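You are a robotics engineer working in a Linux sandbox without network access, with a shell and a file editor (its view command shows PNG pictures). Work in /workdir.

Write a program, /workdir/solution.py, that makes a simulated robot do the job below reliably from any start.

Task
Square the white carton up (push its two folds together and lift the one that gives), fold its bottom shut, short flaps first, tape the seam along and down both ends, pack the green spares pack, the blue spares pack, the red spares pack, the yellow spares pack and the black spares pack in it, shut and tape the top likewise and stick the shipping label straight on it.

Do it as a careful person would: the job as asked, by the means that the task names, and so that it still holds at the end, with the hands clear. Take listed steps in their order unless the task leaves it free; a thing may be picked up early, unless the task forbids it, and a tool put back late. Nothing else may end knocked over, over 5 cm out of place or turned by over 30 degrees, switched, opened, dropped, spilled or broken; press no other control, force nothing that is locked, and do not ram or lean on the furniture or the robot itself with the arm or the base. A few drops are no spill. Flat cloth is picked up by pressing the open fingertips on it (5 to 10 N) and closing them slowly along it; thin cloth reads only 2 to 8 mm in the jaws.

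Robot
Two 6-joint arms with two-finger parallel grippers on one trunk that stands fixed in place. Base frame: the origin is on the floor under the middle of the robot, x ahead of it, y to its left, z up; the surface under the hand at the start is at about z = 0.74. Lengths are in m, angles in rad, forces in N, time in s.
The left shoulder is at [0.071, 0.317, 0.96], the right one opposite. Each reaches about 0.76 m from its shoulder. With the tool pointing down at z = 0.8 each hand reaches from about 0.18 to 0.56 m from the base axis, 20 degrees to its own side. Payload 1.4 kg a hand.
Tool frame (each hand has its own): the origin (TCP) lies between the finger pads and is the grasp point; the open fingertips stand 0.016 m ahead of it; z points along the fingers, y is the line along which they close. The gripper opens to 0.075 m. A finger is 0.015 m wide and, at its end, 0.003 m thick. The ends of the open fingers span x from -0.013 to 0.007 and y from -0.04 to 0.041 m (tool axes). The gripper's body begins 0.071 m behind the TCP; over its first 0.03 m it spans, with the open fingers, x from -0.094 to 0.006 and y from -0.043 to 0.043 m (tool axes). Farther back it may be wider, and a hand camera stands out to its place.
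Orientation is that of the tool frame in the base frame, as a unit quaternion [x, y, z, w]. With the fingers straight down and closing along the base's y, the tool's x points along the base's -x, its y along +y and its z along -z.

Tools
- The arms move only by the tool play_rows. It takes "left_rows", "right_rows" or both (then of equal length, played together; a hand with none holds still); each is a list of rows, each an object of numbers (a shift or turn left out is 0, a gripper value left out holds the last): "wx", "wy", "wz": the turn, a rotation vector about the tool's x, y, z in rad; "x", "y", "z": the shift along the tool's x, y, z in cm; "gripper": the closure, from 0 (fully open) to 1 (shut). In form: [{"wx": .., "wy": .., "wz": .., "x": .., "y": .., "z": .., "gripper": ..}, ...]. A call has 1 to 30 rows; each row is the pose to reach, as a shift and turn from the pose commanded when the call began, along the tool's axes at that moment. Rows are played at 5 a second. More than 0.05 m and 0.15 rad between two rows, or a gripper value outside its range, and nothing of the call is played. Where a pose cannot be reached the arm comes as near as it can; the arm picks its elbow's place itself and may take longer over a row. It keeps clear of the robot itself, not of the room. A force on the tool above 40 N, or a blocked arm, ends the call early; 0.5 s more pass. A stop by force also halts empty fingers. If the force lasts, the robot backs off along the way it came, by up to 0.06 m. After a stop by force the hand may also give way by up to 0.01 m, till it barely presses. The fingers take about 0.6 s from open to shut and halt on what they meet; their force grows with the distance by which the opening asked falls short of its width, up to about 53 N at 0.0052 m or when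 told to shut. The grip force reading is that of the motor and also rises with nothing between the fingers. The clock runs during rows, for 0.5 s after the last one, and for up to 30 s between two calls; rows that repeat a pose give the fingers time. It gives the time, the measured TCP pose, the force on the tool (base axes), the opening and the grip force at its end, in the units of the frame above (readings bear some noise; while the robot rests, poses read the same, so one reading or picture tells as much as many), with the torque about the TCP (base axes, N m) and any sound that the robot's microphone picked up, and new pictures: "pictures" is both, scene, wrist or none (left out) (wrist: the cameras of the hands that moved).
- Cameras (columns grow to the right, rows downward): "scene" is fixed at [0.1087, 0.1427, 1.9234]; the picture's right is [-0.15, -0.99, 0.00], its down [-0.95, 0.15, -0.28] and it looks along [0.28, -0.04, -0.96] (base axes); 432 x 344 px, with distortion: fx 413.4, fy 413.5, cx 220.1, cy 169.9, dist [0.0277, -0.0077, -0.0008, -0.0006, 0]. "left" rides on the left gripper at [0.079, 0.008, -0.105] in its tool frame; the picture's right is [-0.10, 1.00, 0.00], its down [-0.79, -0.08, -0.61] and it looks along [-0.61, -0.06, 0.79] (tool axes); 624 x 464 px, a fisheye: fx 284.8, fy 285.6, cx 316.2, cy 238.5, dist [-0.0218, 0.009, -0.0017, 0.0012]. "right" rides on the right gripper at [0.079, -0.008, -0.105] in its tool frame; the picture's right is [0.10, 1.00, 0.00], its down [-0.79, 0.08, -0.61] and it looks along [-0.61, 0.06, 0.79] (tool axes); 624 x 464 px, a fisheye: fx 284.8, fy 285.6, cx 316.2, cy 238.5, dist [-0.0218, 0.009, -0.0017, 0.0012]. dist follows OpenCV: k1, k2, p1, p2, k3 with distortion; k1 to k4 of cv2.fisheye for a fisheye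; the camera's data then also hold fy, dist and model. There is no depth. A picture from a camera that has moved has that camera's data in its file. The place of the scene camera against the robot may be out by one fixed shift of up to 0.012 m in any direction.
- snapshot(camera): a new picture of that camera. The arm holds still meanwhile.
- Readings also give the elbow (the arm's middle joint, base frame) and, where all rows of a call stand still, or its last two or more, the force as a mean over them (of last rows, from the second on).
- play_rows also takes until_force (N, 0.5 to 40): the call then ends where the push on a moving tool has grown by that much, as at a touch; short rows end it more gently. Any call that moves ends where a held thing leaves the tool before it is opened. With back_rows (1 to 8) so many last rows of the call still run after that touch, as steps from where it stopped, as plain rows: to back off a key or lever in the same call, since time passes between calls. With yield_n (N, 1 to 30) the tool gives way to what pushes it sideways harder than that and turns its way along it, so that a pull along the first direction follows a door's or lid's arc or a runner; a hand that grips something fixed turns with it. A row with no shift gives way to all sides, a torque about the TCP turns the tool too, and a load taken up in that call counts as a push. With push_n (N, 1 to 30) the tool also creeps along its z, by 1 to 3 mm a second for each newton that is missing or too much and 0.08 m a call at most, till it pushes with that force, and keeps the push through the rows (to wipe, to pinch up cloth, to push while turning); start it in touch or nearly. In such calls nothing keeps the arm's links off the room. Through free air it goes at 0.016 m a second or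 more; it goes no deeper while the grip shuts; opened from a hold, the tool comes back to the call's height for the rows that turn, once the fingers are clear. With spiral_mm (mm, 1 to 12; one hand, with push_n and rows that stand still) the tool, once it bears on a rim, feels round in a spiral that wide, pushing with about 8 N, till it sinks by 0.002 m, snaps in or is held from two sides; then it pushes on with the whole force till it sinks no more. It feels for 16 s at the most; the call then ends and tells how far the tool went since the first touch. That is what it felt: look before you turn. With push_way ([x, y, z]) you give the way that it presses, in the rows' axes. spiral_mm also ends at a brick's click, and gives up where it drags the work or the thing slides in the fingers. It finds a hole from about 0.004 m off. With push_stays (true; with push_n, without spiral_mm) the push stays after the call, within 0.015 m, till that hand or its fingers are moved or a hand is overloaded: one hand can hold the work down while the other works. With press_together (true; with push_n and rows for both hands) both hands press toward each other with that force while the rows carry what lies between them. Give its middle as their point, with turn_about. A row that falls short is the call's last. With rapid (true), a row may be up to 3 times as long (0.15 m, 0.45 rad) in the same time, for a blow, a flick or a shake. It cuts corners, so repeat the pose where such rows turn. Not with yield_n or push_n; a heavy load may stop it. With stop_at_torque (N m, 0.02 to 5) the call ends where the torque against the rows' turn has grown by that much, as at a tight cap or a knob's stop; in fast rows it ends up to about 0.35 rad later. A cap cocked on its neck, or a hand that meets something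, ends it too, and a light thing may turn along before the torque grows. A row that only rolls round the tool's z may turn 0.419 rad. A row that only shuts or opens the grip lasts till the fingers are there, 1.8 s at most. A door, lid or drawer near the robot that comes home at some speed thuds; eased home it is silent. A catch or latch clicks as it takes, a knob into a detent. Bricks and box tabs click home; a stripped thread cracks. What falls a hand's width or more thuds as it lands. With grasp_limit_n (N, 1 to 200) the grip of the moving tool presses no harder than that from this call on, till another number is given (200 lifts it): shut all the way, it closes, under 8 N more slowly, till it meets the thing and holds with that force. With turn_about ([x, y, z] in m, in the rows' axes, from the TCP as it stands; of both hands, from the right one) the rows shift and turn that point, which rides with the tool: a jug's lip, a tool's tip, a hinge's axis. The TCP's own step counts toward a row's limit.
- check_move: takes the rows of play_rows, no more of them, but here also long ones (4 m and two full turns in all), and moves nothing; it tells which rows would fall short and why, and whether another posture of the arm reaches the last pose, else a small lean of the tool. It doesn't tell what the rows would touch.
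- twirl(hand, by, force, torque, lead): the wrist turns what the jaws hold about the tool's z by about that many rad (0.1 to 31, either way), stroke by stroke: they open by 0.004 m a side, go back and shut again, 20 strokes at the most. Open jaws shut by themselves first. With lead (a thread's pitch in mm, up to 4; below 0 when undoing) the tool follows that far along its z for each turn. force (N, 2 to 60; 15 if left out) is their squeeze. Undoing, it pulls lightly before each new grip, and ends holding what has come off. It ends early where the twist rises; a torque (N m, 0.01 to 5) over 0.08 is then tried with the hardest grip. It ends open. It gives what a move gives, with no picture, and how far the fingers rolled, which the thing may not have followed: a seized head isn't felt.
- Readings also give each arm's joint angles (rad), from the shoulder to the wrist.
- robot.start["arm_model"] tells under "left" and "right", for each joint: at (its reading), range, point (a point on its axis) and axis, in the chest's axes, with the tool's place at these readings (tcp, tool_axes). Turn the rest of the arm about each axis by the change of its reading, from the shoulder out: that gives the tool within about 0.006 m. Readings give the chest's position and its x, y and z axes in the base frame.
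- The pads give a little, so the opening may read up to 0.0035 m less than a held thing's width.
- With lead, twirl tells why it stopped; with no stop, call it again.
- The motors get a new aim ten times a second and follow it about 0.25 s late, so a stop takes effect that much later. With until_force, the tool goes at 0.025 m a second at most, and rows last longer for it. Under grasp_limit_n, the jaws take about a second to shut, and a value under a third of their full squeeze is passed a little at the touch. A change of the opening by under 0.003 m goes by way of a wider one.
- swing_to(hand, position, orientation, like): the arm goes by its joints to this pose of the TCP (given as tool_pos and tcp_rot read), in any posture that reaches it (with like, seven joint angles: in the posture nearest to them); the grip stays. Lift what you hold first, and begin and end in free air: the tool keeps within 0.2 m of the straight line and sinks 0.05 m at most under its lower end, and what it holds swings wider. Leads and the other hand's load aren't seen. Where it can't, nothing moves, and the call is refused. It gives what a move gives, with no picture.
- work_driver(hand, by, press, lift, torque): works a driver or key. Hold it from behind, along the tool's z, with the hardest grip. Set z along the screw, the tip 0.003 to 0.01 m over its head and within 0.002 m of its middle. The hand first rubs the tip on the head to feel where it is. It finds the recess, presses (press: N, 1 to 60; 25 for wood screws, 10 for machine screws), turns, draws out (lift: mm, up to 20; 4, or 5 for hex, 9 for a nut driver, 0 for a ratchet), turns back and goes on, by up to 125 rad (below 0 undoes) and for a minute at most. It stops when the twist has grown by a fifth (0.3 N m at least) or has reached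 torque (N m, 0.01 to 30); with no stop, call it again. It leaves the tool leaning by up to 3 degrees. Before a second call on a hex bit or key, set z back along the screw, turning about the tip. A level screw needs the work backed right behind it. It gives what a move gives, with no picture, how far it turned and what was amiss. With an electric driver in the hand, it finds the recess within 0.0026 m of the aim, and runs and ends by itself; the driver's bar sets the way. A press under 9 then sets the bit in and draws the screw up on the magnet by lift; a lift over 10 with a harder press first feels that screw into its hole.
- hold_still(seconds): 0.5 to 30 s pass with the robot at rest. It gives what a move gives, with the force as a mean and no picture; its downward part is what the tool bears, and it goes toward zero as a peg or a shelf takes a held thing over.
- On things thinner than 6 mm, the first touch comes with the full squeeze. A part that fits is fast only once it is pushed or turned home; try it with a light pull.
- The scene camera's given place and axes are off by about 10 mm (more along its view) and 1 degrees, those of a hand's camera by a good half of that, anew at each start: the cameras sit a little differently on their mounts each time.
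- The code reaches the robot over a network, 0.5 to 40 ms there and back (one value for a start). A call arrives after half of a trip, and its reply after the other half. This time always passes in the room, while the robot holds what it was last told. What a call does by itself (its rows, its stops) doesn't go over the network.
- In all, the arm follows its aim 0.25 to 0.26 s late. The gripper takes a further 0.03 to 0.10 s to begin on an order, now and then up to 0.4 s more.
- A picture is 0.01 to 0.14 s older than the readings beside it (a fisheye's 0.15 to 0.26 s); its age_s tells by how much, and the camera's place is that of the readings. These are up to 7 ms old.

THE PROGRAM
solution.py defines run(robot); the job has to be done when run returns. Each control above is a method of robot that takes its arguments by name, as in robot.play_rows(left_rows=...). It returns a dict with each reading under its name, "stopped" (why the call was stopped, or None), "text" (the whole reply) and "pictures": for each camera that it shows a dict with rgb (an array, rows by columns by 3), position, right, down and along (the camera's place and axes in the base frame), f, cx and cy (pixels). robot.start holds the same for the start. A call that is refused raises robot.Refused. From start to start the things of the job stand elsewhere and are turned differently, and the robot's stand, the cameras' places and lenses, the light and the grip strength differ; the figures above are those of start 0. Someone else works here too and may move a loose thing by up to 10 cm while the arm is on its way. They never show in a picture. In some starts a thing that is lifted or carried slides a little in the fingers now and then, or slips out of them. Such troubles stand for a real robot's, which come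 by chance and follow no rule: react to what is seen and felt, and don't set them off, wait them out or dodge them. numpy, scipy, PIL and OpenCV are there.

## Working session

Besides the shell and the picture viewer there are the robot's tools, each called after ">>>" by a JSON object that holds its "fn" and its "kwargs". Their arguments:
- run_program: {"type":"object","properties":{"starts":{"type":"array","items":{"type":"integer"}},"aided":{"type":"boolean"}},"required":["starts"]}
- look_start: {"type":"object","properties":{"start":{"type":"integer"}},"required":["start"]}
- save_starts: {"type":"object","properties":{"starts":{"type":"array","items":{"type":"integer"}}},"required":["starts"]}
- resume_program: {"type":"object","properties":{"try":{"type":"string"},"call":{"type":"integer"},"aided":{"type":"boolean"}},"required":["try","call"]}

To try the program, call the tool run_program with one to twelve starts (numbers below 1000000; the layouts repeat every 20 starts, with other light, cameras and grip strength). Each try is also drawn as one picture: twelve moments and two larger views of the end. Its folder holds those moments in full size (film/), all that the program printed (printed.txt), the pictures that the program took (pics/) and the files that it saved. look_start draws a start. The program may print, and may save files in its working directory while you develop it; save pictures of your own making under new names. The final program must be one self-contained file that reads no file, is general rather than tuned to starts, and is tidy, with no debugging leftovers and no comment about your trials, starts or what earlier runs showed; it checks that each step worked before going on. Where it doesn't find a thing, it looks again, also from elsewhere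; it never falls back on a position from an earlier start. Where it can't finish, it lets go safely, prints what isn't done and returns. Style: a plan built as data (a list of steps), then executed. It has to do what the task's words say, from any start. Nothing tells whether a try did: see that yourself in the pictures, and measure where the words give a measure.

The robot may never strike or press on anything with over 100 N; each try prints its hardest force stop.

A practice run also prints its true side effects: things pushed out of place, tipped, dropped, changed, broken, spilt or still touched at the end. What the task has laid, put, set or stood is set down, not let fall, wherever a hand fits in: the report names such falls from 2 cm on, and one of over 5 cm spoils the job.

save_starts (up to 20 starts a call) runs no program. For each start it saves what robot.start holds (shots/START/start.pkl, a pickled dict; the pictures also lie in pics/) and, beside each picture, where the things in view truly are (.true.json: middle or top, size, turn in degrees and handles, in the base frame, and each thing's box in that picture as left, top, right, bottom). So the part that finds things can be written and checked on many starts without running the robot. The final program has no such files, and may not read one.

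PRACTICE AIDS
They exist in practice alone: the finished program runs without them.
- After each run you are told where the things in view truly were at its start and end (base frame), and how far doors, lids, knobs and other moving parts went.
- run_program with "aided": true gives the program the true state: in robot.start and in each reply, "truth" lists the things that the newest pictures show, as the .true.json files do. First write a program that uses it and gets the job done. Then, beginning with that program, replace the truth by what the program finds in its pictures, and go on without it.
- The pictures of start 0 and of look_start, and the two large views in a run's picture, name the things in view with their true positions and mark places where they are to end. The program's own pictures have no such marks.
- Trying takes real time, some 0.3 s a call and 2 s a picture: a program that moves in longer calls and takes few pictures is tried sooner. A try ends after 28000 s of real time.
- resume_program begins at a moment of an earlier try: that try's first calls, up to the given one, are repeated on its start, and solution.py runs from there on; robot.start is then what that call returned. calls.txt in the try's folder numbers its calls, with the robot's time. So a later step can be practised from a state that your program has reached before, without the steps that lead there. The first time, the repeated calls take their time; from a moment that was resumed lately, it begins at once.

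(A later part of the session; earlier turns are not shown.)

>>> {"fn": "run_program", "kwargs": {"starts": [148,131,132,133,134,136,137,138,142,143]}}

```text
start 148: the program ran to its end; ended at 1175 s after 578 calls; force stops 0; side effects: none; picture: runs/116_start148/film.png
truly, at the start (base frame, m): spares pack middle [0.627, 0.457, 0.76], turned -72.0 degrees; white carton inside top [0.455, 0.19, 0.828], turned -90.0 degrees; spares pack middle [0.443, 0.406, 0.756], turned -91.0 degrees; spares pack middle [0.563, 0.341, 0.753], turned -177.0 degrees; spares pack middle [0.49, 0.57, 0.755], turned 68.0 degrees; spares pack middle [0.674, 0.292, 0.752], turned -99.0 degrees; shipping label middle [0.605, -0.355, 0.815], turned -90.0 degrees; white carton back bottom flap middle [0.406, 0.02, 0.752], turned to 0.0 degrees (shut 90.0, open 0.0); white carton back wall middle [0.5, 0.02, 0.752], turned to 178.0 degrees (shut 90.0, open 0.0); white carton front bottom flap middle [0.406, 0.19, 0.742], turned to 0.0 degrees (shut 90.0, open 0.0); white carton left bottom flap middle [0.41, 0.225, 0.749], turned to 0.0 degrees (shut 90.0, open 0.0); white carton left wall middle [0.5, 0.225, 0.749], turned to 2.0 degrees (shut 90.0, open 0.0); white carton back top flap middle [0.594, 0.02, 0.752], turned to 0.0 degrees (shut 90.0, open 0.0); red tape gun middle [0.513, -0.206, 0.769], turned 2.0 degrees; white carton left top flap middle [0.59, 0.225, 0.749], turned to 0.0 degrees (shut 90.0, open 0.0); white carton front top flap middle [0.594, 0.19, 0.742], turned to 0.0 degrees (shut 90.0, open 0.0)
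truly, at the end (base frame, m): white carton middle [0.521, 0.003, 0.792], turned -92.0 degrees; shipping label middle [0.39, 0.004, 0.845], turned -2.0 degrees; white carton left wall middle [0.438, 0.126, 0.792], turned to 88.6 degrees (shut 90.0, open 0.0); white carton right wall middle [0.431, -0.118, 0.792], turned to 88.6 degrees (shut 90.0, open 0.0); white carton left top flap middle [0.438, 0.082, 0.839], turned to 89.9 degrees (shut 90.0, open 0.0); white carton right top flap middle [0.431, -0.075, 0.839], turned to 89.9 degrees (shut 90.0, open 0.0); red tape gun middle [0.516, -0.21, 0.769], turned 2.0 degrees; white carton back top flap middle [0.391, 0.003, 0.843], turned to 90.2 degrees (shut 90.0, open 0.0); white carton back wall middle [0.348, 0.004, 0.792], turned to 91.4 degrees (shut 90.0, open 0.0); white carton front top flap middle [0.478, 0.004, 0.843], turned to 90.1 degrees (shut 90.0, open 0.0); label feeder middle [0.631, -0.355, 0.777], turned -90.0 degrees
truly, parts that move: white carton back bottom flap turns from 90 (shut) to 0 (open) degrees: 0 at the start, 0 to 90.3 on the way, 90 at the end; white carton back wall turns from 90 (shut) to 0 (open) degrees: 178 at the start, 46.8 to 178 on the way, 91.4 at the end; white carton front bottom flap turns from 90 (shut) to 0 (open) degrees: 0 at the start, 0 to 90.3 on the way, 90 at the end; white carton left bottom flap turns from 90 (shut) to 0 (open) degrees: 0 at the start, -0.4 to 135.8 on the way, 89.7 at the end; white carton left wall turns from 90 (shut) to 0 (open) degrees: 2 at the start, 2 to 104.5 on the way, 88.6 at the end; white carton back top flap turns from 90 (shut) to 0 (open) degrees: 0 at the start, 0 to 90.3 on the way, 90.2 at the end; white carton left top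 flap turns from 90 (shut) to 0 (open) degrees: 0 at the start, -0.3 to 126.2 on the way, 89.9 at the end; white carton front top flap turns from 90 (shut) to 0 (open) degrees: 0 at the start, -4.9 to 90.3 on the way, 90.1 at the end
The carton is packed, taped and labelled.

start 131: the program ran to its end; ended at 1558 s after 820 calls; force stops 0; side effects: none; picture: runs/116_start131/film.png
truly, at the start (base frame, m): white carton middle [0.387, 0.027, 0.742], turned -76.0 degrees; spares pack middle [0.529, 0.239, 0.76], turned -45.0 degrees; white carton inside top [0.343, 0.016, 0.828], turned -76.0 degrees; spares pack middle [0.365, 0.226, 0.756], turned -71.0 degrees; spares pack middle [0.519, 0.378, 0.753], turned 66.0 degrees; spares pack middle [0.413, 0.315, 0.755], turned 174.0 degrees; spares pack middle [0.635, 0.281, 0.752], turned 71.0 degrees; shipping label middle [0.52, -0.524, 0.815], turned -98.0 degrees; white carton front bottom flap middle [0.296, 0.004, 0.742], turned to 0.0 degrees (shut 90.0, open 0.0); white carton left bottom flap middle [0.291, 0.039, 0.749], turned to 0.0 degrees (shut 90.0, open 0.0); white carton back bottom flap middle [0.338, -0.161, 0.752], turned to 0.0 degrees (shut 90.0, open 0.0); white carton left wall middle [0.378, 0.061, 0.749], turned to 2.0 degrees (shut 90.0, open 0.0); white carton back wall middle [0.429, -0.138, 0.752], turned to 178.0 degrees (shut 90.0, open 0.0); white carton front top flap middle [0.478, 0.05, 0.742], turned to 0.0 degrees (shut 90.0, open 0.0); white carton left top flap middle [0.465, 0.083, 0.749], turned to 0.0 degrees (shut 90.0, open 0.0); white carton back top flap middle [0.52, -0.114, 0.752], turned to 0.0 degrees (shut 90.0, open 0.0)
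truly, at the end (base frame, m): white carton middle [0.518, 0.004, 0.792], turned -91.0 degrees; shipping label middle [0.39, 0.008, 0.845], turned -3.0 degrees; red tape gun middle [0.467, -0.358, 0.769], turned 5.0 degrees; white carton left wall middle [0.434, 0.126, 0.792], turned to 88.3 degrees (shut 90.0, open 0.0); white carton right wall middle [0.428, -0.118, 0.792], turned to 88.3 degrees (shut 90.0, open 0.0); white carton left top flap middle [0.434, 0.082, 0.839], turned to 89.9 degrees (shut 90.0, open 0.0); white carton right top flap middle [0.428, -0.075, 0.839], turned to 89.9 degrees (shut 90.0, open 0.0); white carton back top flap middle [0.387, 0.003, 0.843], turned to 90.1 degrees (shut 90.0, open 0.0); white carton back wall middle [0.344, 0.004, 0.792], turned to 91.7 degrees (shut 90.0, open 0.0); label feeder middle [0.545, -0.528, 0.777], turned -98.0 degrees; white carton front top flap middle [0.475, 0.005, 0.843], turned to 90.1 degrees (shut 90.0, open 0.0)
truly, parts that move: white carton front bottom flap turns from 90 (shut) to 0 (open) degrees: 0 at the start, -1 to 90.3 on the way, 90 at the end; white carton left bottom flap turns from 90 (shut) to 0 (open) degrees: 0 at the start, 0 to 132.9 on the way, 89.7 at the end; white carton back bottom flap turns from 90 (shut) to 0 (open) degrees: 0 at the start, -0.6 to 90.3 on the way, 90 at the end; white carton left wall turns from 90 (shut) to 0 (open) degrees: 2 at the start, 2 to 104.6 on the way, 88.3 at the end; white carton back wall turns from 90 (shut) to 0 (open) degrees: 178 at the start, 46.5 to 178 on the way, 91.7 at the end; white carton front top flap turns from 90 (shut) to 0 (open) degrees: 0 at the start, -4.2 to 90.3 on the way, 90.1 at the end; white carton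 left top flap turns from 90 (shut) to 0 (open) degrees: 0 at the start, -0.2 to 124.4 on the way, 89.9 at the end; white carton back top flap turns from 90 (shut) to 0 (open) degrees: 0 at the start, 0 to 90.3 on the way, 90.1 at the end
Trouble: the gun is not in the right hand.
Trouble: the move was stopped: stopped in row 5 (right hand): the held thing left the tool; the commanded pose is now the measured one.
Trouble: the gun is not in the right hand.
Trouble: the gun was not where it had been.
Trouble: the move was stopped: stopped in row 4 (right hand): the held thing left the tool; the commanded pose is now the measured one.
Trouble: the label does not show on the carton.
Trouble: the label does not show on the carton.
Trouble: the label does not show on the carton.
Trouble: the label does not show on the carton.
The carton is packed, taped and labelled.

start 132: the program ran to its end; ended at 1189 s after 609 calls; force stops 0; side effects: none; picture: runs/116_start132/film.png
truly, at the start (base frame, m): white carton middle [0.443, 0.035, 0.742], turned -104.0 degrees; spares pack middle [0.336, 0.244, 0.76], turned -137.0 degrees; white carton inside top [0.4, 0.045, 0.828], turned -104.0 degrees; spares pack middle [0.618, 0.227, 0.756], turned -146.0 degrees; spares pack middle [0.673, 0.117, 0.753], turned -49.0 degrees; spares pack middle [0.508, 0.221, 0.755], turned -60.0 degrees; spares pack middle [0.475, 0.343, 0.752], turned -31.0 degrees; shipping label middle [0.563, -0.516, 0.815], turned -123.0 degrees; white carton back bottom flap middle [0.311, -0.108, 0.752], turned to 0.0 degrees (shut 90.0, open 0.0); white carton back wall middle [0.402, -0.13, 0.752], turned to 178.0 degrees (shut 90.0, open 0.0); white carton left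 bottom flap middle [0.364, 0.09, 0.749], turned to 0.0 degrees (shut 90.0, open 0.0); white carton front bottom flap middle [0.352, 0.057, 0.742], turned to 0.0 degrees (shut 90.0, open 0.0); white carton back top flap middle [0.493, -0.153, 0.752], turned to 0.0 degrees (shut 90.0, open 0.0); white carton left wall middle [0.452, 0.069, 0.749], turned to 2.0 degrees (shut 90.0, open 0.0); white carton front top flap middle [0.534, 0.012, 0.742], turned to 0.0 degrees (shut 90.0, open 0.0); white carton left top flap middle [0.539, 0.047, 0.749], turned to 0.0 degrees (shut 90.0, open 0.0)
truly, at the end (base frame, m): white carton middle [0.513, 0.004, 0.792], turned -90.0 degrees; shipping label middle [0.386, 0.007, 0.845], turned -2.0 degrees; red tape gun middle [0.469, -0.357, 0.769], turned 2.0 degrees; white carton left wall middle [0.426, 0.125, 0.792], turned to 89.4 degrees (shut 90.0, open 0.0); white carton right wall middle [0.426, -0.118, 0.792], turned to 89.4 degrees (shut 90.0, open 0.0); white carton left top flap middle [0.426, 0.082, 0.839], turned to 89.9 degrees (shut 90.0, open 0.0); white carton right top flap middle [0.425, -0.075, 0.839], turned to 89.9 degrees (shut 90.0, open 0.0); white carton back top flap middle [0.382, 0.003, 0.843], turned to 90.2 degrees (shut 90.0, open 0.0); white carton back wall middle [0.339, 0.003, 0.792], turned to 90.6 degrees (shut 90.0, open 0.0); white carton front top flap middle [0.47, 0.004, 0.843], turned to 90.1 degrees (shut 90.0, open 0.0); label feeder middle [0.585, -0.53, 0.777], turned -123.0 degrees
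truly, parts that move: white carton back bottom flap turns from 90 (shut) to 0 (open) degrees: 0 at the start, 0 to 90.3 on the way, 90 at the end; white carton back wall turns from 90 (shut) to 0 (open) degrees: 178 at the start, 45 to 178 on the way, 90.6 at the end; white carton left bottom flap turns from 90 (shut) to 0 (open) degrees: 0 at the start, -0.2 to 132.6 on the way, 89.7 at the end; white carton front bottom flap turns from 90 (shut) to 0 (open) degrees: 0 at the start, 0 to 90.3 on the way, 90 at the end; white carton back top flap turns from 90 (shut) to 0 (open) degrees: 0 at the start, 0 to 90.3 on the way, 90.2 at the end; white carton left wall turns from 90 (shut) to 0 (open) degrees: 2 at the start, 2 to 106.5 on the way, 89.4 at the end; white carton front top flap turns from 90 (shut) to 0 (open) degrees: 0 at the start, -1.8 to 90.3 on the way, 90.1 at the end; white carton left top flap turns from 90 (shut) to 0 (open) degrees: 0 at the start, -0.7 to 125.8 on the way, 89.9 at the end
The carton is packed, taped and labelled.

start 133: the program ran to its end; ended at 1085 s after 551 calls; force stops 0; side effects: none; picture: runs/116_start133/film.png
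truly, at the start (base frame, m): white carton middle [0.348, 0.044, 0.742], turned -70.0 degrees; spares pack middle [0.398, 0.254, 0.76], turned 84.0 degrees; white carton inside top [0.306, 0.029, 0.828], turned -70.0 degrees; spares pack middle [0.274, 0.279, 0.756], turned -115.0 degrees; spares pack middle [0.511, 0.389, 0.753], turned 78.0 degrees; spares pack middle [0.374, 0.421, 0.755], turned 114.0 degrees; spares pack middle [0.534, 0.289, 0.752], turned 71.0 degrees; shipping label middle [0.424, -0.53, 0.815], turned -91.0 degrees; white carton front bottom flap middle [0.259, 0.012, 0.742], turned to 0.0 degrees (shut 90.0, open 0.0); white carton left bottom flap middle [0.251, 0.047, 0.749], turned to 0.0 degrees (shut 90.0, open 0.0); white carton back bottom flap middle [0.317, -0.147, 0.752], turned to 0.0 degrees (shut 90.0, open 0.0); white carton left wall middle [0.336, 0.077, 0.749], turned to 2.0 degrees (shut 90.0, open 0.0); white carton back wall middle [0.405, -0.116, 0.752], turned to 178.0 degrees (shut 90.0, open 0.0); white carton front top flap middle [0.436, 0.076, 0.742], turned to 0.0 degrees (shut 90.0, open 0.0); white carton left top flap middle [0.42, 0.108, 0.749], turned to 0.0 degrees (shut 90.0, open 0.0); white carton back top flap middle [0.494, -0.084, 0.752], turned to 0.0 degrees (shut 90.0, open 0.0)
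truly, at the end (base frame, m): white carton middle [0.51, 0.003, 0.792], turned -91.0 degrees; shipping label middle [0.383, 0.008, 0.845], turned -2.0 degrees; red tape gun middle [0.364, -0.356, 0.769], turned 3.0 degrees; white carton right wall middle [0.421, -0.121, 0.792], turned to 87.8 degrees (shut 90.0, open 0.0); white carton left wall middle [0.426, 0.123, 0.792], turned to 87.8 degrees (shut 90.0, open 0.0); white carton right top flap middle [0.42, -0.077, 0.839], turned to 89.9 degrees (shut 90.0, open 0.0); white carton left top flap middle [0.426, 0.08, 0.839], turned to 89.9 degrees (shut 90.0, open 0.0); label feeder middle [0.45, -0.531, 0.777], turned -91.0 degrees; white carton back top flap middle [0.38, -0.001, 0.843], turned to 90.2 degrees (shut 90.0, open 0.0); white carton back wall middle [0.337, 0.0, 0.792], turned to 92.2 degrees (shut 90.0, open 0.0); white carton front top flap middle [0.467, 0.003, 0.843], turned to 90.1 degrees (shut 90.0, open 0.0)
truly, parts that move: white carton front bottom flap turns from 90 (shut) to 0 (open) degrees: 0 at the start, 0 to 90.3 on the way, 90 at the end; white carton left bottom flap turns from 90 (shut) to 0 (open) degrees: 0 at the start, -0.1 to 132.5 on the way, 89.7 at the end; white carton back bottom flap turns from 90 (shut) to 0 (open) degrees: 0 at the start, 0 to 90.3 on the way, 90 at the end; white carton left wall turns from 90 (shut) to 0 (open) degrees: 2 at the start, 2 to 106.3 on the way, 87.8 at the end; white carton back wall turns from 90 (shut) to 0 (open) degrees: 178 at the start, 45.6 to 178 on the way, 92.2 at the end; white carton front top flap turns from 90 (shut) to 0 (open) degrees: 0 at the start, -1.3 to 90.3 on the way, 90.1 at the end; white carton left top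 flap turns from 90 (shut) to 0 (open) degrees: 0 at the start, -0.1 to 123.8 on the way, 89.9 at the end; white carton back top flap turns from 90 (shut) to 0 (open) degrees: 0 at the start, 0 to 90.3 on the way, 90.2 at the end
The carton is packed, taped and labelled.

start 134: the program ran to its end; ended at 1194 s after 602 calls; force stops 0; side effects: none; picture: runs/116_start134/film.png
truly, at the start (base frame, m): white carton middle [0.401, 0.047, 0.742], turned -83.0 degrees; spares pack middle [0.748, 0.166, 0.76], turned 138.0 degrees; white carton inside top [0.357, 0.042, 0.828], turned -83.0 degrees; spares pack middle [0.435, 0.371, 0.756], turned 169.0 degrees; spares pack middle [0.497, 0.252, 0.753], turned -84.0 degrees; spares pack middle [0.663, 0.379, 0.755], turned -27.0 degrees; spares pack middle [0.674, 0.27, 0.752], turned 68.0 degrees; shipping label middle [0.682, -0.541, 0.815], turned -65.0 degrees; white carton back bottom flap middle [0.327, -0.132, 0.752], turned to 0.0 degrees (shut 90.0, open 0.0); white carton front bottom flap middle [0.308, 0.037, 0.742], turned to 0.0 degrees (shut 90.0, open 0.0); white carton left bottom flap middle [0.308, 0.072, 0.749], turned to 0.0 degrees (shut 90.0, open 0.0); white carton back wall middle [0.42, -0.121, 0.752], turned to 178.0 degrees (shut 90.0, open 0.0); white carton left wall middle [0.397, 0.082, 0.749], turned to 2.0 degrees (shut 90.0, open 0.0); white carton back top flap middle [0.514, -0.111, 0.752], turned to 0.0 degrees (shut 90.0, open 0.0); white carton front top flap middle [0.494, 0.058, 0.742], turned to 0.0 degrees (shut 90.0, open 0.0); white carton left top flap middle [0.486, 0.093, 0.749], turned to 0.0 degrees (shut 90.0, open 0.0)
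truly, at the end (base frame, m): white carton middle [0.515, 0.004, 0.792], turned -91.0 degrees; shipping label middle [0.385, 0.004, 0.845], turned -2.0 degrees; white carton right wall middle [0.427, -0.119, 0.792], turned to 88.2 degrees (shut 90.0, open 0.0); white carton left wall middle [0.43, 0.125, 0.792], turned to 88.2 degrees (shut 90.0, open 0.0); white carton right top flap middle [0.426, -0.076, 0.839], turned to 89.9 degrees (shut 90.0, open 0.0); white carton left top flap middle [0.431, 0.082, 0.839], turned to 89.9 degrees (shut 90.0, open 0.0); red tape gun middle [0.513, -0.356, 0.769], turned 3.0 degrees; white carton back top flap middle [0.385, 0.001, 0.843], turned to 90.2 degrees (shut 90.0, open 0.0); white carton back wall middle [0.342, 0.001, 0.792], turned to 91.8 degrees (shut 90.0, open 0.0); white carton front top flap middle [0.472, 0.005, 0.843], turned to 90.1 degrees (shut 90.0, open 0.0)
truly, parts that move: white carton back bottom flap turns from 90 (shut) to 0 (open) degrees: 0 at the start, -0.9 to 90.3 on the way, 90 at the end; white carton front bottom flap turns from 90 (shut) to 0 (open) degrees: 0 at the start, -0.7 to 90.3 on the way, 90 at the end; white carton left bottom flap turns from 90 (shut) to 0 (open) degrees: 0 at the start, -0.7 to 132.5 on the way, 89.7 at the end; white carton back wall turns from 90 (shut) to 0 (open) degrees: 178 at the start, 45.2 to 178 on the way, 91.8 at the end; white carton left wall turns from 90 (shut) to 0 (open) degrees: 2 at the start, 2 to 105.3 on the way, 88.2 at the end; white carton back top flap turns from 90 (shut) to 0 (open) degrees: 0 at the start, 0 to 90.3 on the way, 90.2 at the end; white carton front top flap turns from 90 (shut) to 0 (open) degrees: 0 at the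 start, -4.4 to 90.3 on the way, 90.1 at the end; white carton left top flap turns from 90 (shut) to 0 (open) degrees: 0 at the start, -1 to 125.2 on the way, 89.9 at the end
The carton is packed, taped and labelled.

start 136: the program ran to its end; ended at 1245 s after 620 calls; force stops 1, the hardest at 40 N; side effects: none; picture: runs/116_start136/film.png
truly, at the start (base frame, m): white carton middle [0.476, 0.16, 0.742], turned -70.0 degrees; spares pack middle [0.686, 0.369, 0.76], turned 11.0 degrees; white carton inside top [0.434, 0.145, 0.828], turned -70.0 degrees; spares pack middle [0.485, 0.375, 0.756], turned -86.0 degrees; spares pack middle [0.682, 0.24, 0.753], turned -3.0 degrees; spares pack middle [0.391, 0.522, 0.755], turned -72.0 degrees; spares pack middle [0.704, 0.141, 0.752], turned 159.0 degrees; shipping label middle [0.635, -0.356, 0.815], turned -96.0 degrees; white carton back bottom flap middle [0.445, -0.031, 0.752], turned to 0.0 degrees (shut 90.0, open 0.0); white carton front bottom flap middle [0.388, 0.128, 0.742], turned to 0.0 degrees (shut 90.0, open 0.0); white carton left bottom flap middle [0.38, 0.163, 0.749], turned to 0.0 degrees (shut 90.0, open 0.0); white carton back wall middle [0.534, 0.0, 0.752], turned to 178.0 degrees (shut 90.0, open 0.0); white carton left wall middle [0.464, 0.193, 0.749], turned to 2.0 degrees (shut 90.0, open 0.0); red tape gun middle [0.513, -0.206, 0.769], turned 2.0 degrees; white carton back top flap middle [0.622, 0.032, 0.752], turned to 0.0 degrees (shut 90.0, open 0.0); white carton front top flap middle [0.564, 0.192, 0.742], turned to 0.0 degrees (shut 90.0, open 0.0)
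truly, at the end (base frame, m): white carton middle [0.507, 0.001, 0.792], turned -91.0 degrees; shipping label middle [0.377, 0.008, 0.845], turned -2.0 degrees; white carton right wall middle [0.418, -0.122, 0.792], turned to 88.2 degrees (shut 90.0, open 0.0); white carton left wall middle [0.423, 0.122, 0.792], turned to 88.2 degrees (shut 90.0, open 0.0); white carton right top flap middle [0.417, -0.078, 0.839], turned to 89.9 degrees (shut 90.0, open 0.0); white carton left top flap middle [0.423, 0.079, 0.839], turned to 89.9 degrees (shut 90.0, open 0.0); red tape gun middle [0.514, -0.208, 0.769], turned 1.0 degrees; white carton back top flap middle [0.377, -0.001, 0.843], turned to 90.2 degrees (shut 90.0, open 0.0); white carton back wall middle [0.333, 0.0, 0.792], turned to 91.8 degrees (shut 90.0, open 0.0); white carton front top flap middle [0.464, 0.002, 0.843], turned to 90.1 degrees (shut 90.0, open 0.0)
truly, parts that move: white carton back bottom flap turns from 90 (shut) to 0 (open) degrees: 0 at the start, 0 to 90.3 on the way, 90 at the end; white carton front bottom flap turns from 90 (shut) to 0 (open) degrees: 0 at the start, 0 to 90.3 on the way, 90 at the end; white carton left bottom flap turns from 90 (shut) to 0 (open) degrees: 0 at the start, 0 to 135.1 on the way, 89.7 at the end; white carton back wall turns from 90 (shut) to 0 (open) degrees: 178 at the start, 45.2 to 178 on the way, 91.8 at the end; white carton left wall turns from 90 (shut) to 0 (open) degrees: 2 at the start, 2 to 106 on the way, 88.2 at the end; white carton back top flap turns from 90 (shut) to 0 (open) degrees: 0 at the start, -0.2 to 90.3 on the way, 90.2 at the end; white carton front top flap turns from 90 (shut) to 0 (open) degrees: 0 at the start,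 -1.5 to 90.3 on the way, 90.1 at the end; white carton left top flap turns from 90 (shut) to 0 (open) degrees: 0 at the start, -0.3 to 125.7 on the way, 89.9 at the end
Trouble: the move was stopped: stopped in row 14 (left hand): the force on the tool passed its limit at 40 N (the readings are from after the stop); the commanded pose is now the measured one.
The carton is packed, taped and labelled.

start 137: the program ran to its end; ended at 1315 s after 678 calls; force stops 3, the hardest at 44 N; side effects: none; picture: runs/116_start137/film.png
truly, at the start (base frame, m): white carton middle [0.391, 0.057, 0.742], turned -82.0 degrees; spares pack middle [0.561, 0.27, 0.76], turned 7.0 degrees; white carton inside top [0.347, 0.05, 0.828], turned -82.0 degrees; spares pack middle [0.33, 0.349, 0.756], turned 180.0 degrees; spares pack middle [0.537, 0.373, 0.753], turned 146.0 degrees; spares pack middle [0.471, 0.262, 0.755], turned 79.0 degrees; spares pack middle [0.353, 0.268, 0.752], turned 124.0 degrees; shipping label middle [0.667, -0.457, 0.815], turned -125.0 degrees; white carton back bottom flap middle [0.323, -0.125, 0.752], turned to 0.0 degrees (shut 90.0, open 0.0); white carton front bottom flap middle [0.298, 0.043, 0.742], turned to 0.0 degrees (shut 90.0, open 0.0); white carton left bottom flap middle [0.297, 0.078, 0.749], turned to 0.0 degrees (shut 90.0, open 0.0); white carton back wall middle [0.416, -0.111, 0.752], turned to 178.0 degrees (shut 90.0, open 0.0); white carton left wall middle [0.386, 0.092, 0.749], turned to 2.0 degrees (shut 90.0, open 0.0); white carton back top flap middle [0.509, -0.097, 0.752], turned to 0.0 degrees (shut 90.0, open 0.0); white carton front top flap middle [0.484, 0.071, 0.742], turned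 to 0.0 degrees (shut 90.0, open 0.0); white carton left top flap middle [0.475, 0.105, 0.749], turned to 0.0 degrees (shut 90.0, open 0.0)
truly, at the end (base frame, m): white carton middle [0.508, 0.004, 0.792], turned -92.0 degrees; shipping label middle [0.38, 0.002, 0.845], turned -3.0 degrees; red tape gun middle [0.469, -0.312, 0.769], turned 4.0 degrees; white carton left wall middle [0.424, 0.125, 0.792], turned to 87.8 degrees (shut 90.0, open 0.0); white carton right wall middle [0.418, -0.119, 0.792], turned to 87.8 degrees (shut 90.0, open 0.0); white carton left top flap middle [0.425, 0.081, 0.839], turned to 89.9 degrees (shut 90.0, open 0.0); white carton right top flap middle [0.418, -0.076, 0.839], turned to 89.9 degrees (shut 90.0, open 0.0); white carton back top flap middle [0.378, 0.001, 0.843], turned to 90.1 degrees (shut 90.0, open 0.0); white carton back wall middle [0.334, 0.002, 0.792], turned to 92.2 degrees (shut 90.0, open 0.0); white carton front top flap middle [0.465, 0.005, 0.843], turned to 90.1 degrees (shut 90.0, open 0.0)
truly, parts that move: white carton back bottom flap turns from 90 (shut) to 0 (open) degrees: 0 at the start, 0 to 90.3 on the way, 90 at the end; white carton front bottom flap turns from 90 (shut) to 0 (open) degrees: 0 at the start, 0 to 90.3 on the way, 90 at the end; white carton left bottom flap turns from 90 (shut) to 0 (open) degrees: 0 at the start, -1 to 133.9 on the way, 89.7 at the end; white carton back wall turns from 90 (shut) to 0 (open) degrees: 178 at the start, 45.9 to 178 on the way, 92.2 at the end; white carton left wall turns from 90 (shut) to 0 (open) degrees: 2 at the start, 2 to 105.4 on the way, 87.8 at the end; white carton back top flap turns from 90 (shut) to 0 (open) degrees: 0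 at the start, 0 to 90.3 on the way, 90.1 at the end; white carton front top flap turns from 90 (shut) to 0 (open) degrees: 0 at the start, -1.6 to 90.3 on the way, 90.1 at the end; white carton left top flap turns from 90 (shut) to 0 (open) degrees: 0 at the start, -0.9 to 115 on the way, 89.9 at the end
Trouble: the move was stopped: stopped in row 3 (left hand): the force on the tool passed its limit at 40 N (the readings are from after the stop); the commanded pose is now the measured one.
Trouble: the move was stopped: stopped in row 9 (left hand): the held thing left the tool; the commanded pose is now the measured one.
Trouble: the move was stopped: stopped in row 7 (left hand): the force on the tool passed its limit at 42 N (the readings are from after the stop); the commanded pose is now the measured one.
Trouble: the move was stopped: stopped in row 8 (left hand): the held thing left the tool; the commanded pose is now the measured one.
Trouble: the move was stopped: stopped in row 6 (left hand): the force on the tool passed its limit at 44 N (the readings are from after the stop); the commanded pose is now the measured one.
Trouble: the red was not where it had been.
The carton is packed, taped and labelled.

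start 138: the program ran to its end; ended at 1085 s after 564 calls; force stops 0; side effects: none; picture: runs/116_start138/film.png
truly, at the start (base frame, m): white carton middle [0.35, 0.09, 0.742], turned -90.0 degrees; spares pack middle [0.594, 0.286, 0.76], turned 3.0 degrees; white carton inside top [0.305, 0.09, 0.828], turned -90.0 degrees; spares pack middle [0.391, 0.357, 0.756], turned 162.0 degrees; spares pack middle [0.32, 0.471, 0.753], turned -152.0 degrees; spares pack middle [0.238, 0.257, 0.755], turned -50.0 degrees; spares pack middle [0.516, 0.392, 0.752], turned -65.0 degrees; shipping label middle [0.455, -0.455, 0.815], turned -90.0 degrees; white carton back bottom flap middle [0.256, -0.08, 0.752], turned to 0.0 degrees (shut 90.0, open 0.0); white carton back wall middle [0.35, -0.08, 0.752], turned to 178.0 degrees (shut 90.0, open 0.0); white carton front bottom flap middle [0.256, 0.09, 0.742], turned to 0.0 degrees (shut 90.0, open 0.0); white carton left bottom flap middle [0.26, 0.125, 0.749], turned to 0.0 degrees (shut 90.0, open 0.0); white carton back top flap middle [0.444, -0.08, 0.752], turned to 0.0 degrees (shut 90.0, open 0.0); white carton left wall middle [0.35, 0.125, 0.749], turned to 2.0 degrees (shut 90.0, open 0.0); white carton front top flap middle [0.444, 0.09, 0.742], turned to 0.0 degrees (shut 90.0, open 0.0); white carton left top flap middle [0.44, 0.125, 0.749], turned to 0.0 degrees (shut 90.0, open 0.0)
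truly, at the end (base frame, m): white carton middle [0.514, 0.004, 0.792], turned -92.0 degrees; shipping label middle [0.383, 0.008, 0.845], turned -4.0 degrees; red tape gun middle [0.375, -0.305, 0.769], turned 2.0 degrees; white carton left wall middle [0.431, 0.125, 0.792], turned to 87.8 degrees (shut 90.0, open 0.0); white carton right wall middle [0.423, -0.118, 0.792], turned to 87.8 degrees (shut 90.0, open 0.0); label feeder middle [0.481, -0.455, 0.777], turned -90.0 degrees; white carton left top flap middle [0.431, 0.082, 0.839], turned to 89.9 degrees (shut 90.0, open 0.0); white carton right top flap middle [0.423, -0.075, 0.839], turned to 89.9 degrees (shut 90.0, open 0.0); white carton back top flap middle [0.383, 0.002, 0.843], turned to 90.1 degrees (shut 90.0, open 0.0); white carton back wall middle [0.34, 0.003, 0.792], turned to 92.2 degrees (shut 90.0, open 0.0); white carton front top flap middle [0.471, 0.005, 0.843], turned to 90.1 degrees (shut 90.0, open 0.0)
truly, parts that move: white carton back bottom flap turns from 90 (shut) to 0 (open) degrees: 0 at the start, -1.1 to 90.3 on the way, 90 at the end; white carton back wall turns from 90 (shut) to 0 (open) degrees: 178 at the start, 45.2 to 178 on the way, 92.2 at the end; white carton front bottom flap turns from 90 (shut) to 0 (open) degrees: 0 at the start, -1.5 to 90.3 on the way, 90 at the end; white carton left bottom flap turns from 90 (shut) to 0 (open) degrees: 0 at the start, -0.9 to 133.3 on the way, 89.7 at the end; white carton back top flap turns from 90 (shut) to 0 (open) degrees: 0 at the start, 0 to 90.3 on the way, 90.1 at the end; white carton left wall turns from 90 (shut) to 0 (open) degrees: 2 at the start, 2 to 106 on the way, 87.8 at the end; white carton front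 top flap turns from 90 (shut) to 0 (open) degrees: 0 at the start, -4.2 to 90.3 on the way, 90.1 at the end; white carton left top flap turns from 90 (shut) to 0 (open) degrees: 0 at the start, -0.1 to 115 on the way, 89.9 at the end
Trouble: the tape does not cover the seam and both ends.
The carton is packed, taped and labelled.

start 142: the program ran to its end; ended at 1247 s after 593 calls; force stops 0; side effects: none; picture: runs/116_start142/film.png
truly, at the start (base frame, m): spares pack middle [0.421, 0.562, 0.76], turned -155.0 degrees; white carton inside top [0.274, 0.261, 0.828], turned -70.0 degrees; spares pack middle [0.294, 0.673, 0.756], turned 10.0 degrees; spares pack middle [0.522, 0.347, 0.753], turned 129.0 degrees; spares pack middle [0.214, 0.456, 0.755], turned 88.0 degrees; spares pack middle [0.564, 0.203, 0.752], turned -30.0 degrees; shipping label middle [0.352, -0.317, 0.815], turned -89.0 degrees; label feeder middle [0.378, -0.316, 0.777], turned -89.0 degrees; white carton left wall middle [0.303, 0.31, 0.749], turned to 2.0 degrees (shut 90.0, open 0.0); red tape gun middle [0.363, -0.156, 0.769], turned 2.0 degrees; white carton left bottom flap middle [0.219, 0.278, 0.749], turned to 0.0 degrees (shut 90.0, open 0.0); white carton left top flap middle [0.387, 0.341, 0.749], turned to 0.0 degrees (shut 90.0, open 0.0); white carton front bottom flap middle [0.228, 0.244, 0.742], turned to 0.0 degrees (shut 90.0, open 0.0); white carton front top flap middle [0.403, 0.31, 0.742], turned to 0.0 degrees (shut 90.0, open 0.0); white carton back wall middle [0.375, 0.118, 0.752], turned to 178.0 degrees (shut 90.0, open 0.0); white carton back bottom flap middle [0.287, 0.085, 0.752], turned to 0.0 degrees (shut 90.0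, open 0.0)
truly, at the end (base frame, m): white carton middle [0.571, 0.083, 0.792], turned -90.0 degrees; shipping label middle [0.442, 0.08, 0.845], turned 0.0 degrees; label feeder middle [0.383, -0.32, 0.777], turned -86.0 degrees; red tape gun middle [0.378, -0.156, 0.769], turned 2.0 degrees; white carton left top flap middle [0.485, 0.161, 0.839], turned to 89.9 degrees (shut 90.0, open 0.0); white carton left wall middle [0.484, 0.204, 0.792], turned to 88.9 degrees (shut 90.0, open 0.0); white carton back top flap middle [0.44, 0.081, 0.843], turned to 90.2 degrees (shut 90.0, open 0.0); white carton back wall middle [0.397, 0.081, 0.792], turned to 91.1 degrees (shut 90.0, open 0.0); white carton front top flap middle [0.527, 0.084, 0.843], turned to 90.1 degrees (shut 90.0, open 0.0); white carton right wall middle [0.483, -0.04, 0.792], turned to 88.9 degrees (shut 90.0, open 0.0); white carton right top flap middle [0.483, 0.004, 0.839], turned to 89.9 degrees (shut 90.0, open 0.0)
truly, parts that move: white carton left wall turns from 90 (shut) to 0 (open) degrees: 2 at the start, 2 to 104.8 on the way, 88.9 at the end; white carton left bottom flap turns from 90 (shut) to 0 (open) degrees: 0 at the start, 0 to 136 on the way, 89.7 at the end; white carton left top flap turns from 90 (shut) to 0 (open) degrees: 0 at the start, -0.2 to 126.2 on the way, 89.9 at the end; white carton front bottom flap turns from 90 (shut) to 0 (open) degrees: 0 at the start, 0 to 90.3 on the way, 90 at the end; white carton front top flap turns from 90 (shut) to 0 (open) degrees: 0 at the start, -5.5 to 90.3 on the way, 90.1 at the end; white carton back wall turns from 90 (shut) to 0 (open) degrees: 178 at the start, 46.2 to 178 on the way, 91.1 at the end; white carton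 back bottom flap turns from 90 (shut) to 0 (open) degrees: 0 at the start, 0 to 90.3 on the way, 90 at the end; white carton back top flap turns from 90 (shut) to 0 (open) degrees: 0 at the start, 0 to 90.3 on the way, 90.2 at the end
Trouble: the carton was not where it had been.
Trouble: the gun was not where it had been.
The carton is packed, taped and labelled.

start 143: the program ran to its end; ended at 1093 s after 540 calls; force stops 0; side effects: none; picture: runs/116_start143/film.png
truly, at the start (base frame, m): white carton middle [0.352, 0.189, 0.742], turned -90.0 degrees; spares pack middle [0.381, 0.397, 0.76], turned -114.0 degrees; white carton inside top [0.307, 0.188, 0.828], turned -90.0 degrees; spares pack middle [0.284, 0.377, 0.756], turned 81.0 degrees; spares pack middle [0.508, 0.479, 0.753], turned 25.0 degrees; spares pack middle [0.318, 0.532, 0.755], turned 76.0 degrees; spares pack middle [0.526, 0.184, 0.752], turned -98.0 degrees; shipping label middle [0.406, -0.4, 0.815], turned -109.0 degrees; white carton back bottom flap middle [0.259, 0.018, 0.752], turned to 0.0 degrees (shut 90.0, open 0.0); white carton back wall middle [0.353, 0.019, 0.752], turned to 178.0 degrees (shut 90.0, open 0.0); white carton front bottom flap middle [0.258, 0.188, 0.742], turned to 0.0 degrees (shut 90.0, open 0.0); white carton back top flap middle [0.447, 0.02, 0.752], turned to 0.0 degrees (shut 90.0, open 0.0); white carton left bottom flap middle [0.262, 0.223, 0.749], turned to 0.0 degrees (shut 90.0, open 0.0); white carton left wall middle [0.352, 0.224, 0.749], turned to 2.0 degrees (shut 90.0, open 0.0); white carton front top flap middle [0.446, 0.19, 0.742], turned to 0.0 degrees (shut 90.0, open 0.0); red tape gun middle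 [0.363, -0.206, 0.769], turned 2.0 degrees
truly, at the end (base frame, m): white carton middle [0.568, 0.043, 0.792], turned -91.0 degrees; shipping label middle [0.439, 0.046, 0.845], turned 0.0 degrees; label feeder middle [0.431, -0.408, 0.777], turned -109.0 degrees; red tape gun middle [0.364, -0.206, 0.769], turned 4.0 degrees; white carton left top flap middle [0.484, 0.121, 0.839], turned to 89.9 degrees (shut 90.0, open 0.0); white carton left wall middle [0.483, 0.164, 0.792], turned to 88.3 degrees (shut 90.0, open 0.0); white carton back top flap middle [0.437, 0.041, 0.843], turned to 90.2 degrees (shut 90.0, open 0.0); white carton back wall middle [0.394, 0.042, 0.792], turned to 91.7 degrees (shut 90.0, open 0.0); white carton right wall middle [0.478, -0.079, 0.792], turned to 88.3 degrees (shut 90.0, open 0.0); white carton right top flap middle [0.478, -0.036, 0.839], turned to 89.9 degrees (shut 90.0, open 0.0); white carton front top flap middle [0.525, 0.044, 0.843], turned to 90.1 degrees (shut 90.0, open 0.0)
truly, parts that move: white carton back bottom flap turns from 90 (shut) to 0 (open) degrees: 0 at the start, 0 to 90.3 on the way, 90 at the end; white carton back wall turns from 90 (shut) to 0 (open) degrees: 178 at the start, 45.6 to 178 on the way, 91.7 at the end; white carton front bottom flap turns from 90 (shut) to 0 (open) degrees: 0 at the start, 0 to 90.3 on the way, 90 at the end; white carton back top flap turns from 90 (shut) to 0 (open) degrees: 0 at the start, 0 to 90.3 on the way, 90.2 at the end; white carton left bottom flap turns from 90 (shut) to 0 (open) degrees: 0 at the start, -0.4 to 132.2 on the way, 89.7 at the end; white carton left wall turns from 90 (shut) to 0 (open) degrees: 2 at the start, 2 to 105.2 on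 the way, 88.3 at the end; white carton front top flap turns from 90 (shut) to 0 (open) degrees: 0 at the start, -3.4 to 90.3 on the way, 90.1 at the end; white carton left top flap turns from 90 (shut) to 0 (open) degrees: 0 at the start, -0.1 to 115 on the way, 89.9 at the end
The carton is packed, taped and labelled.
```

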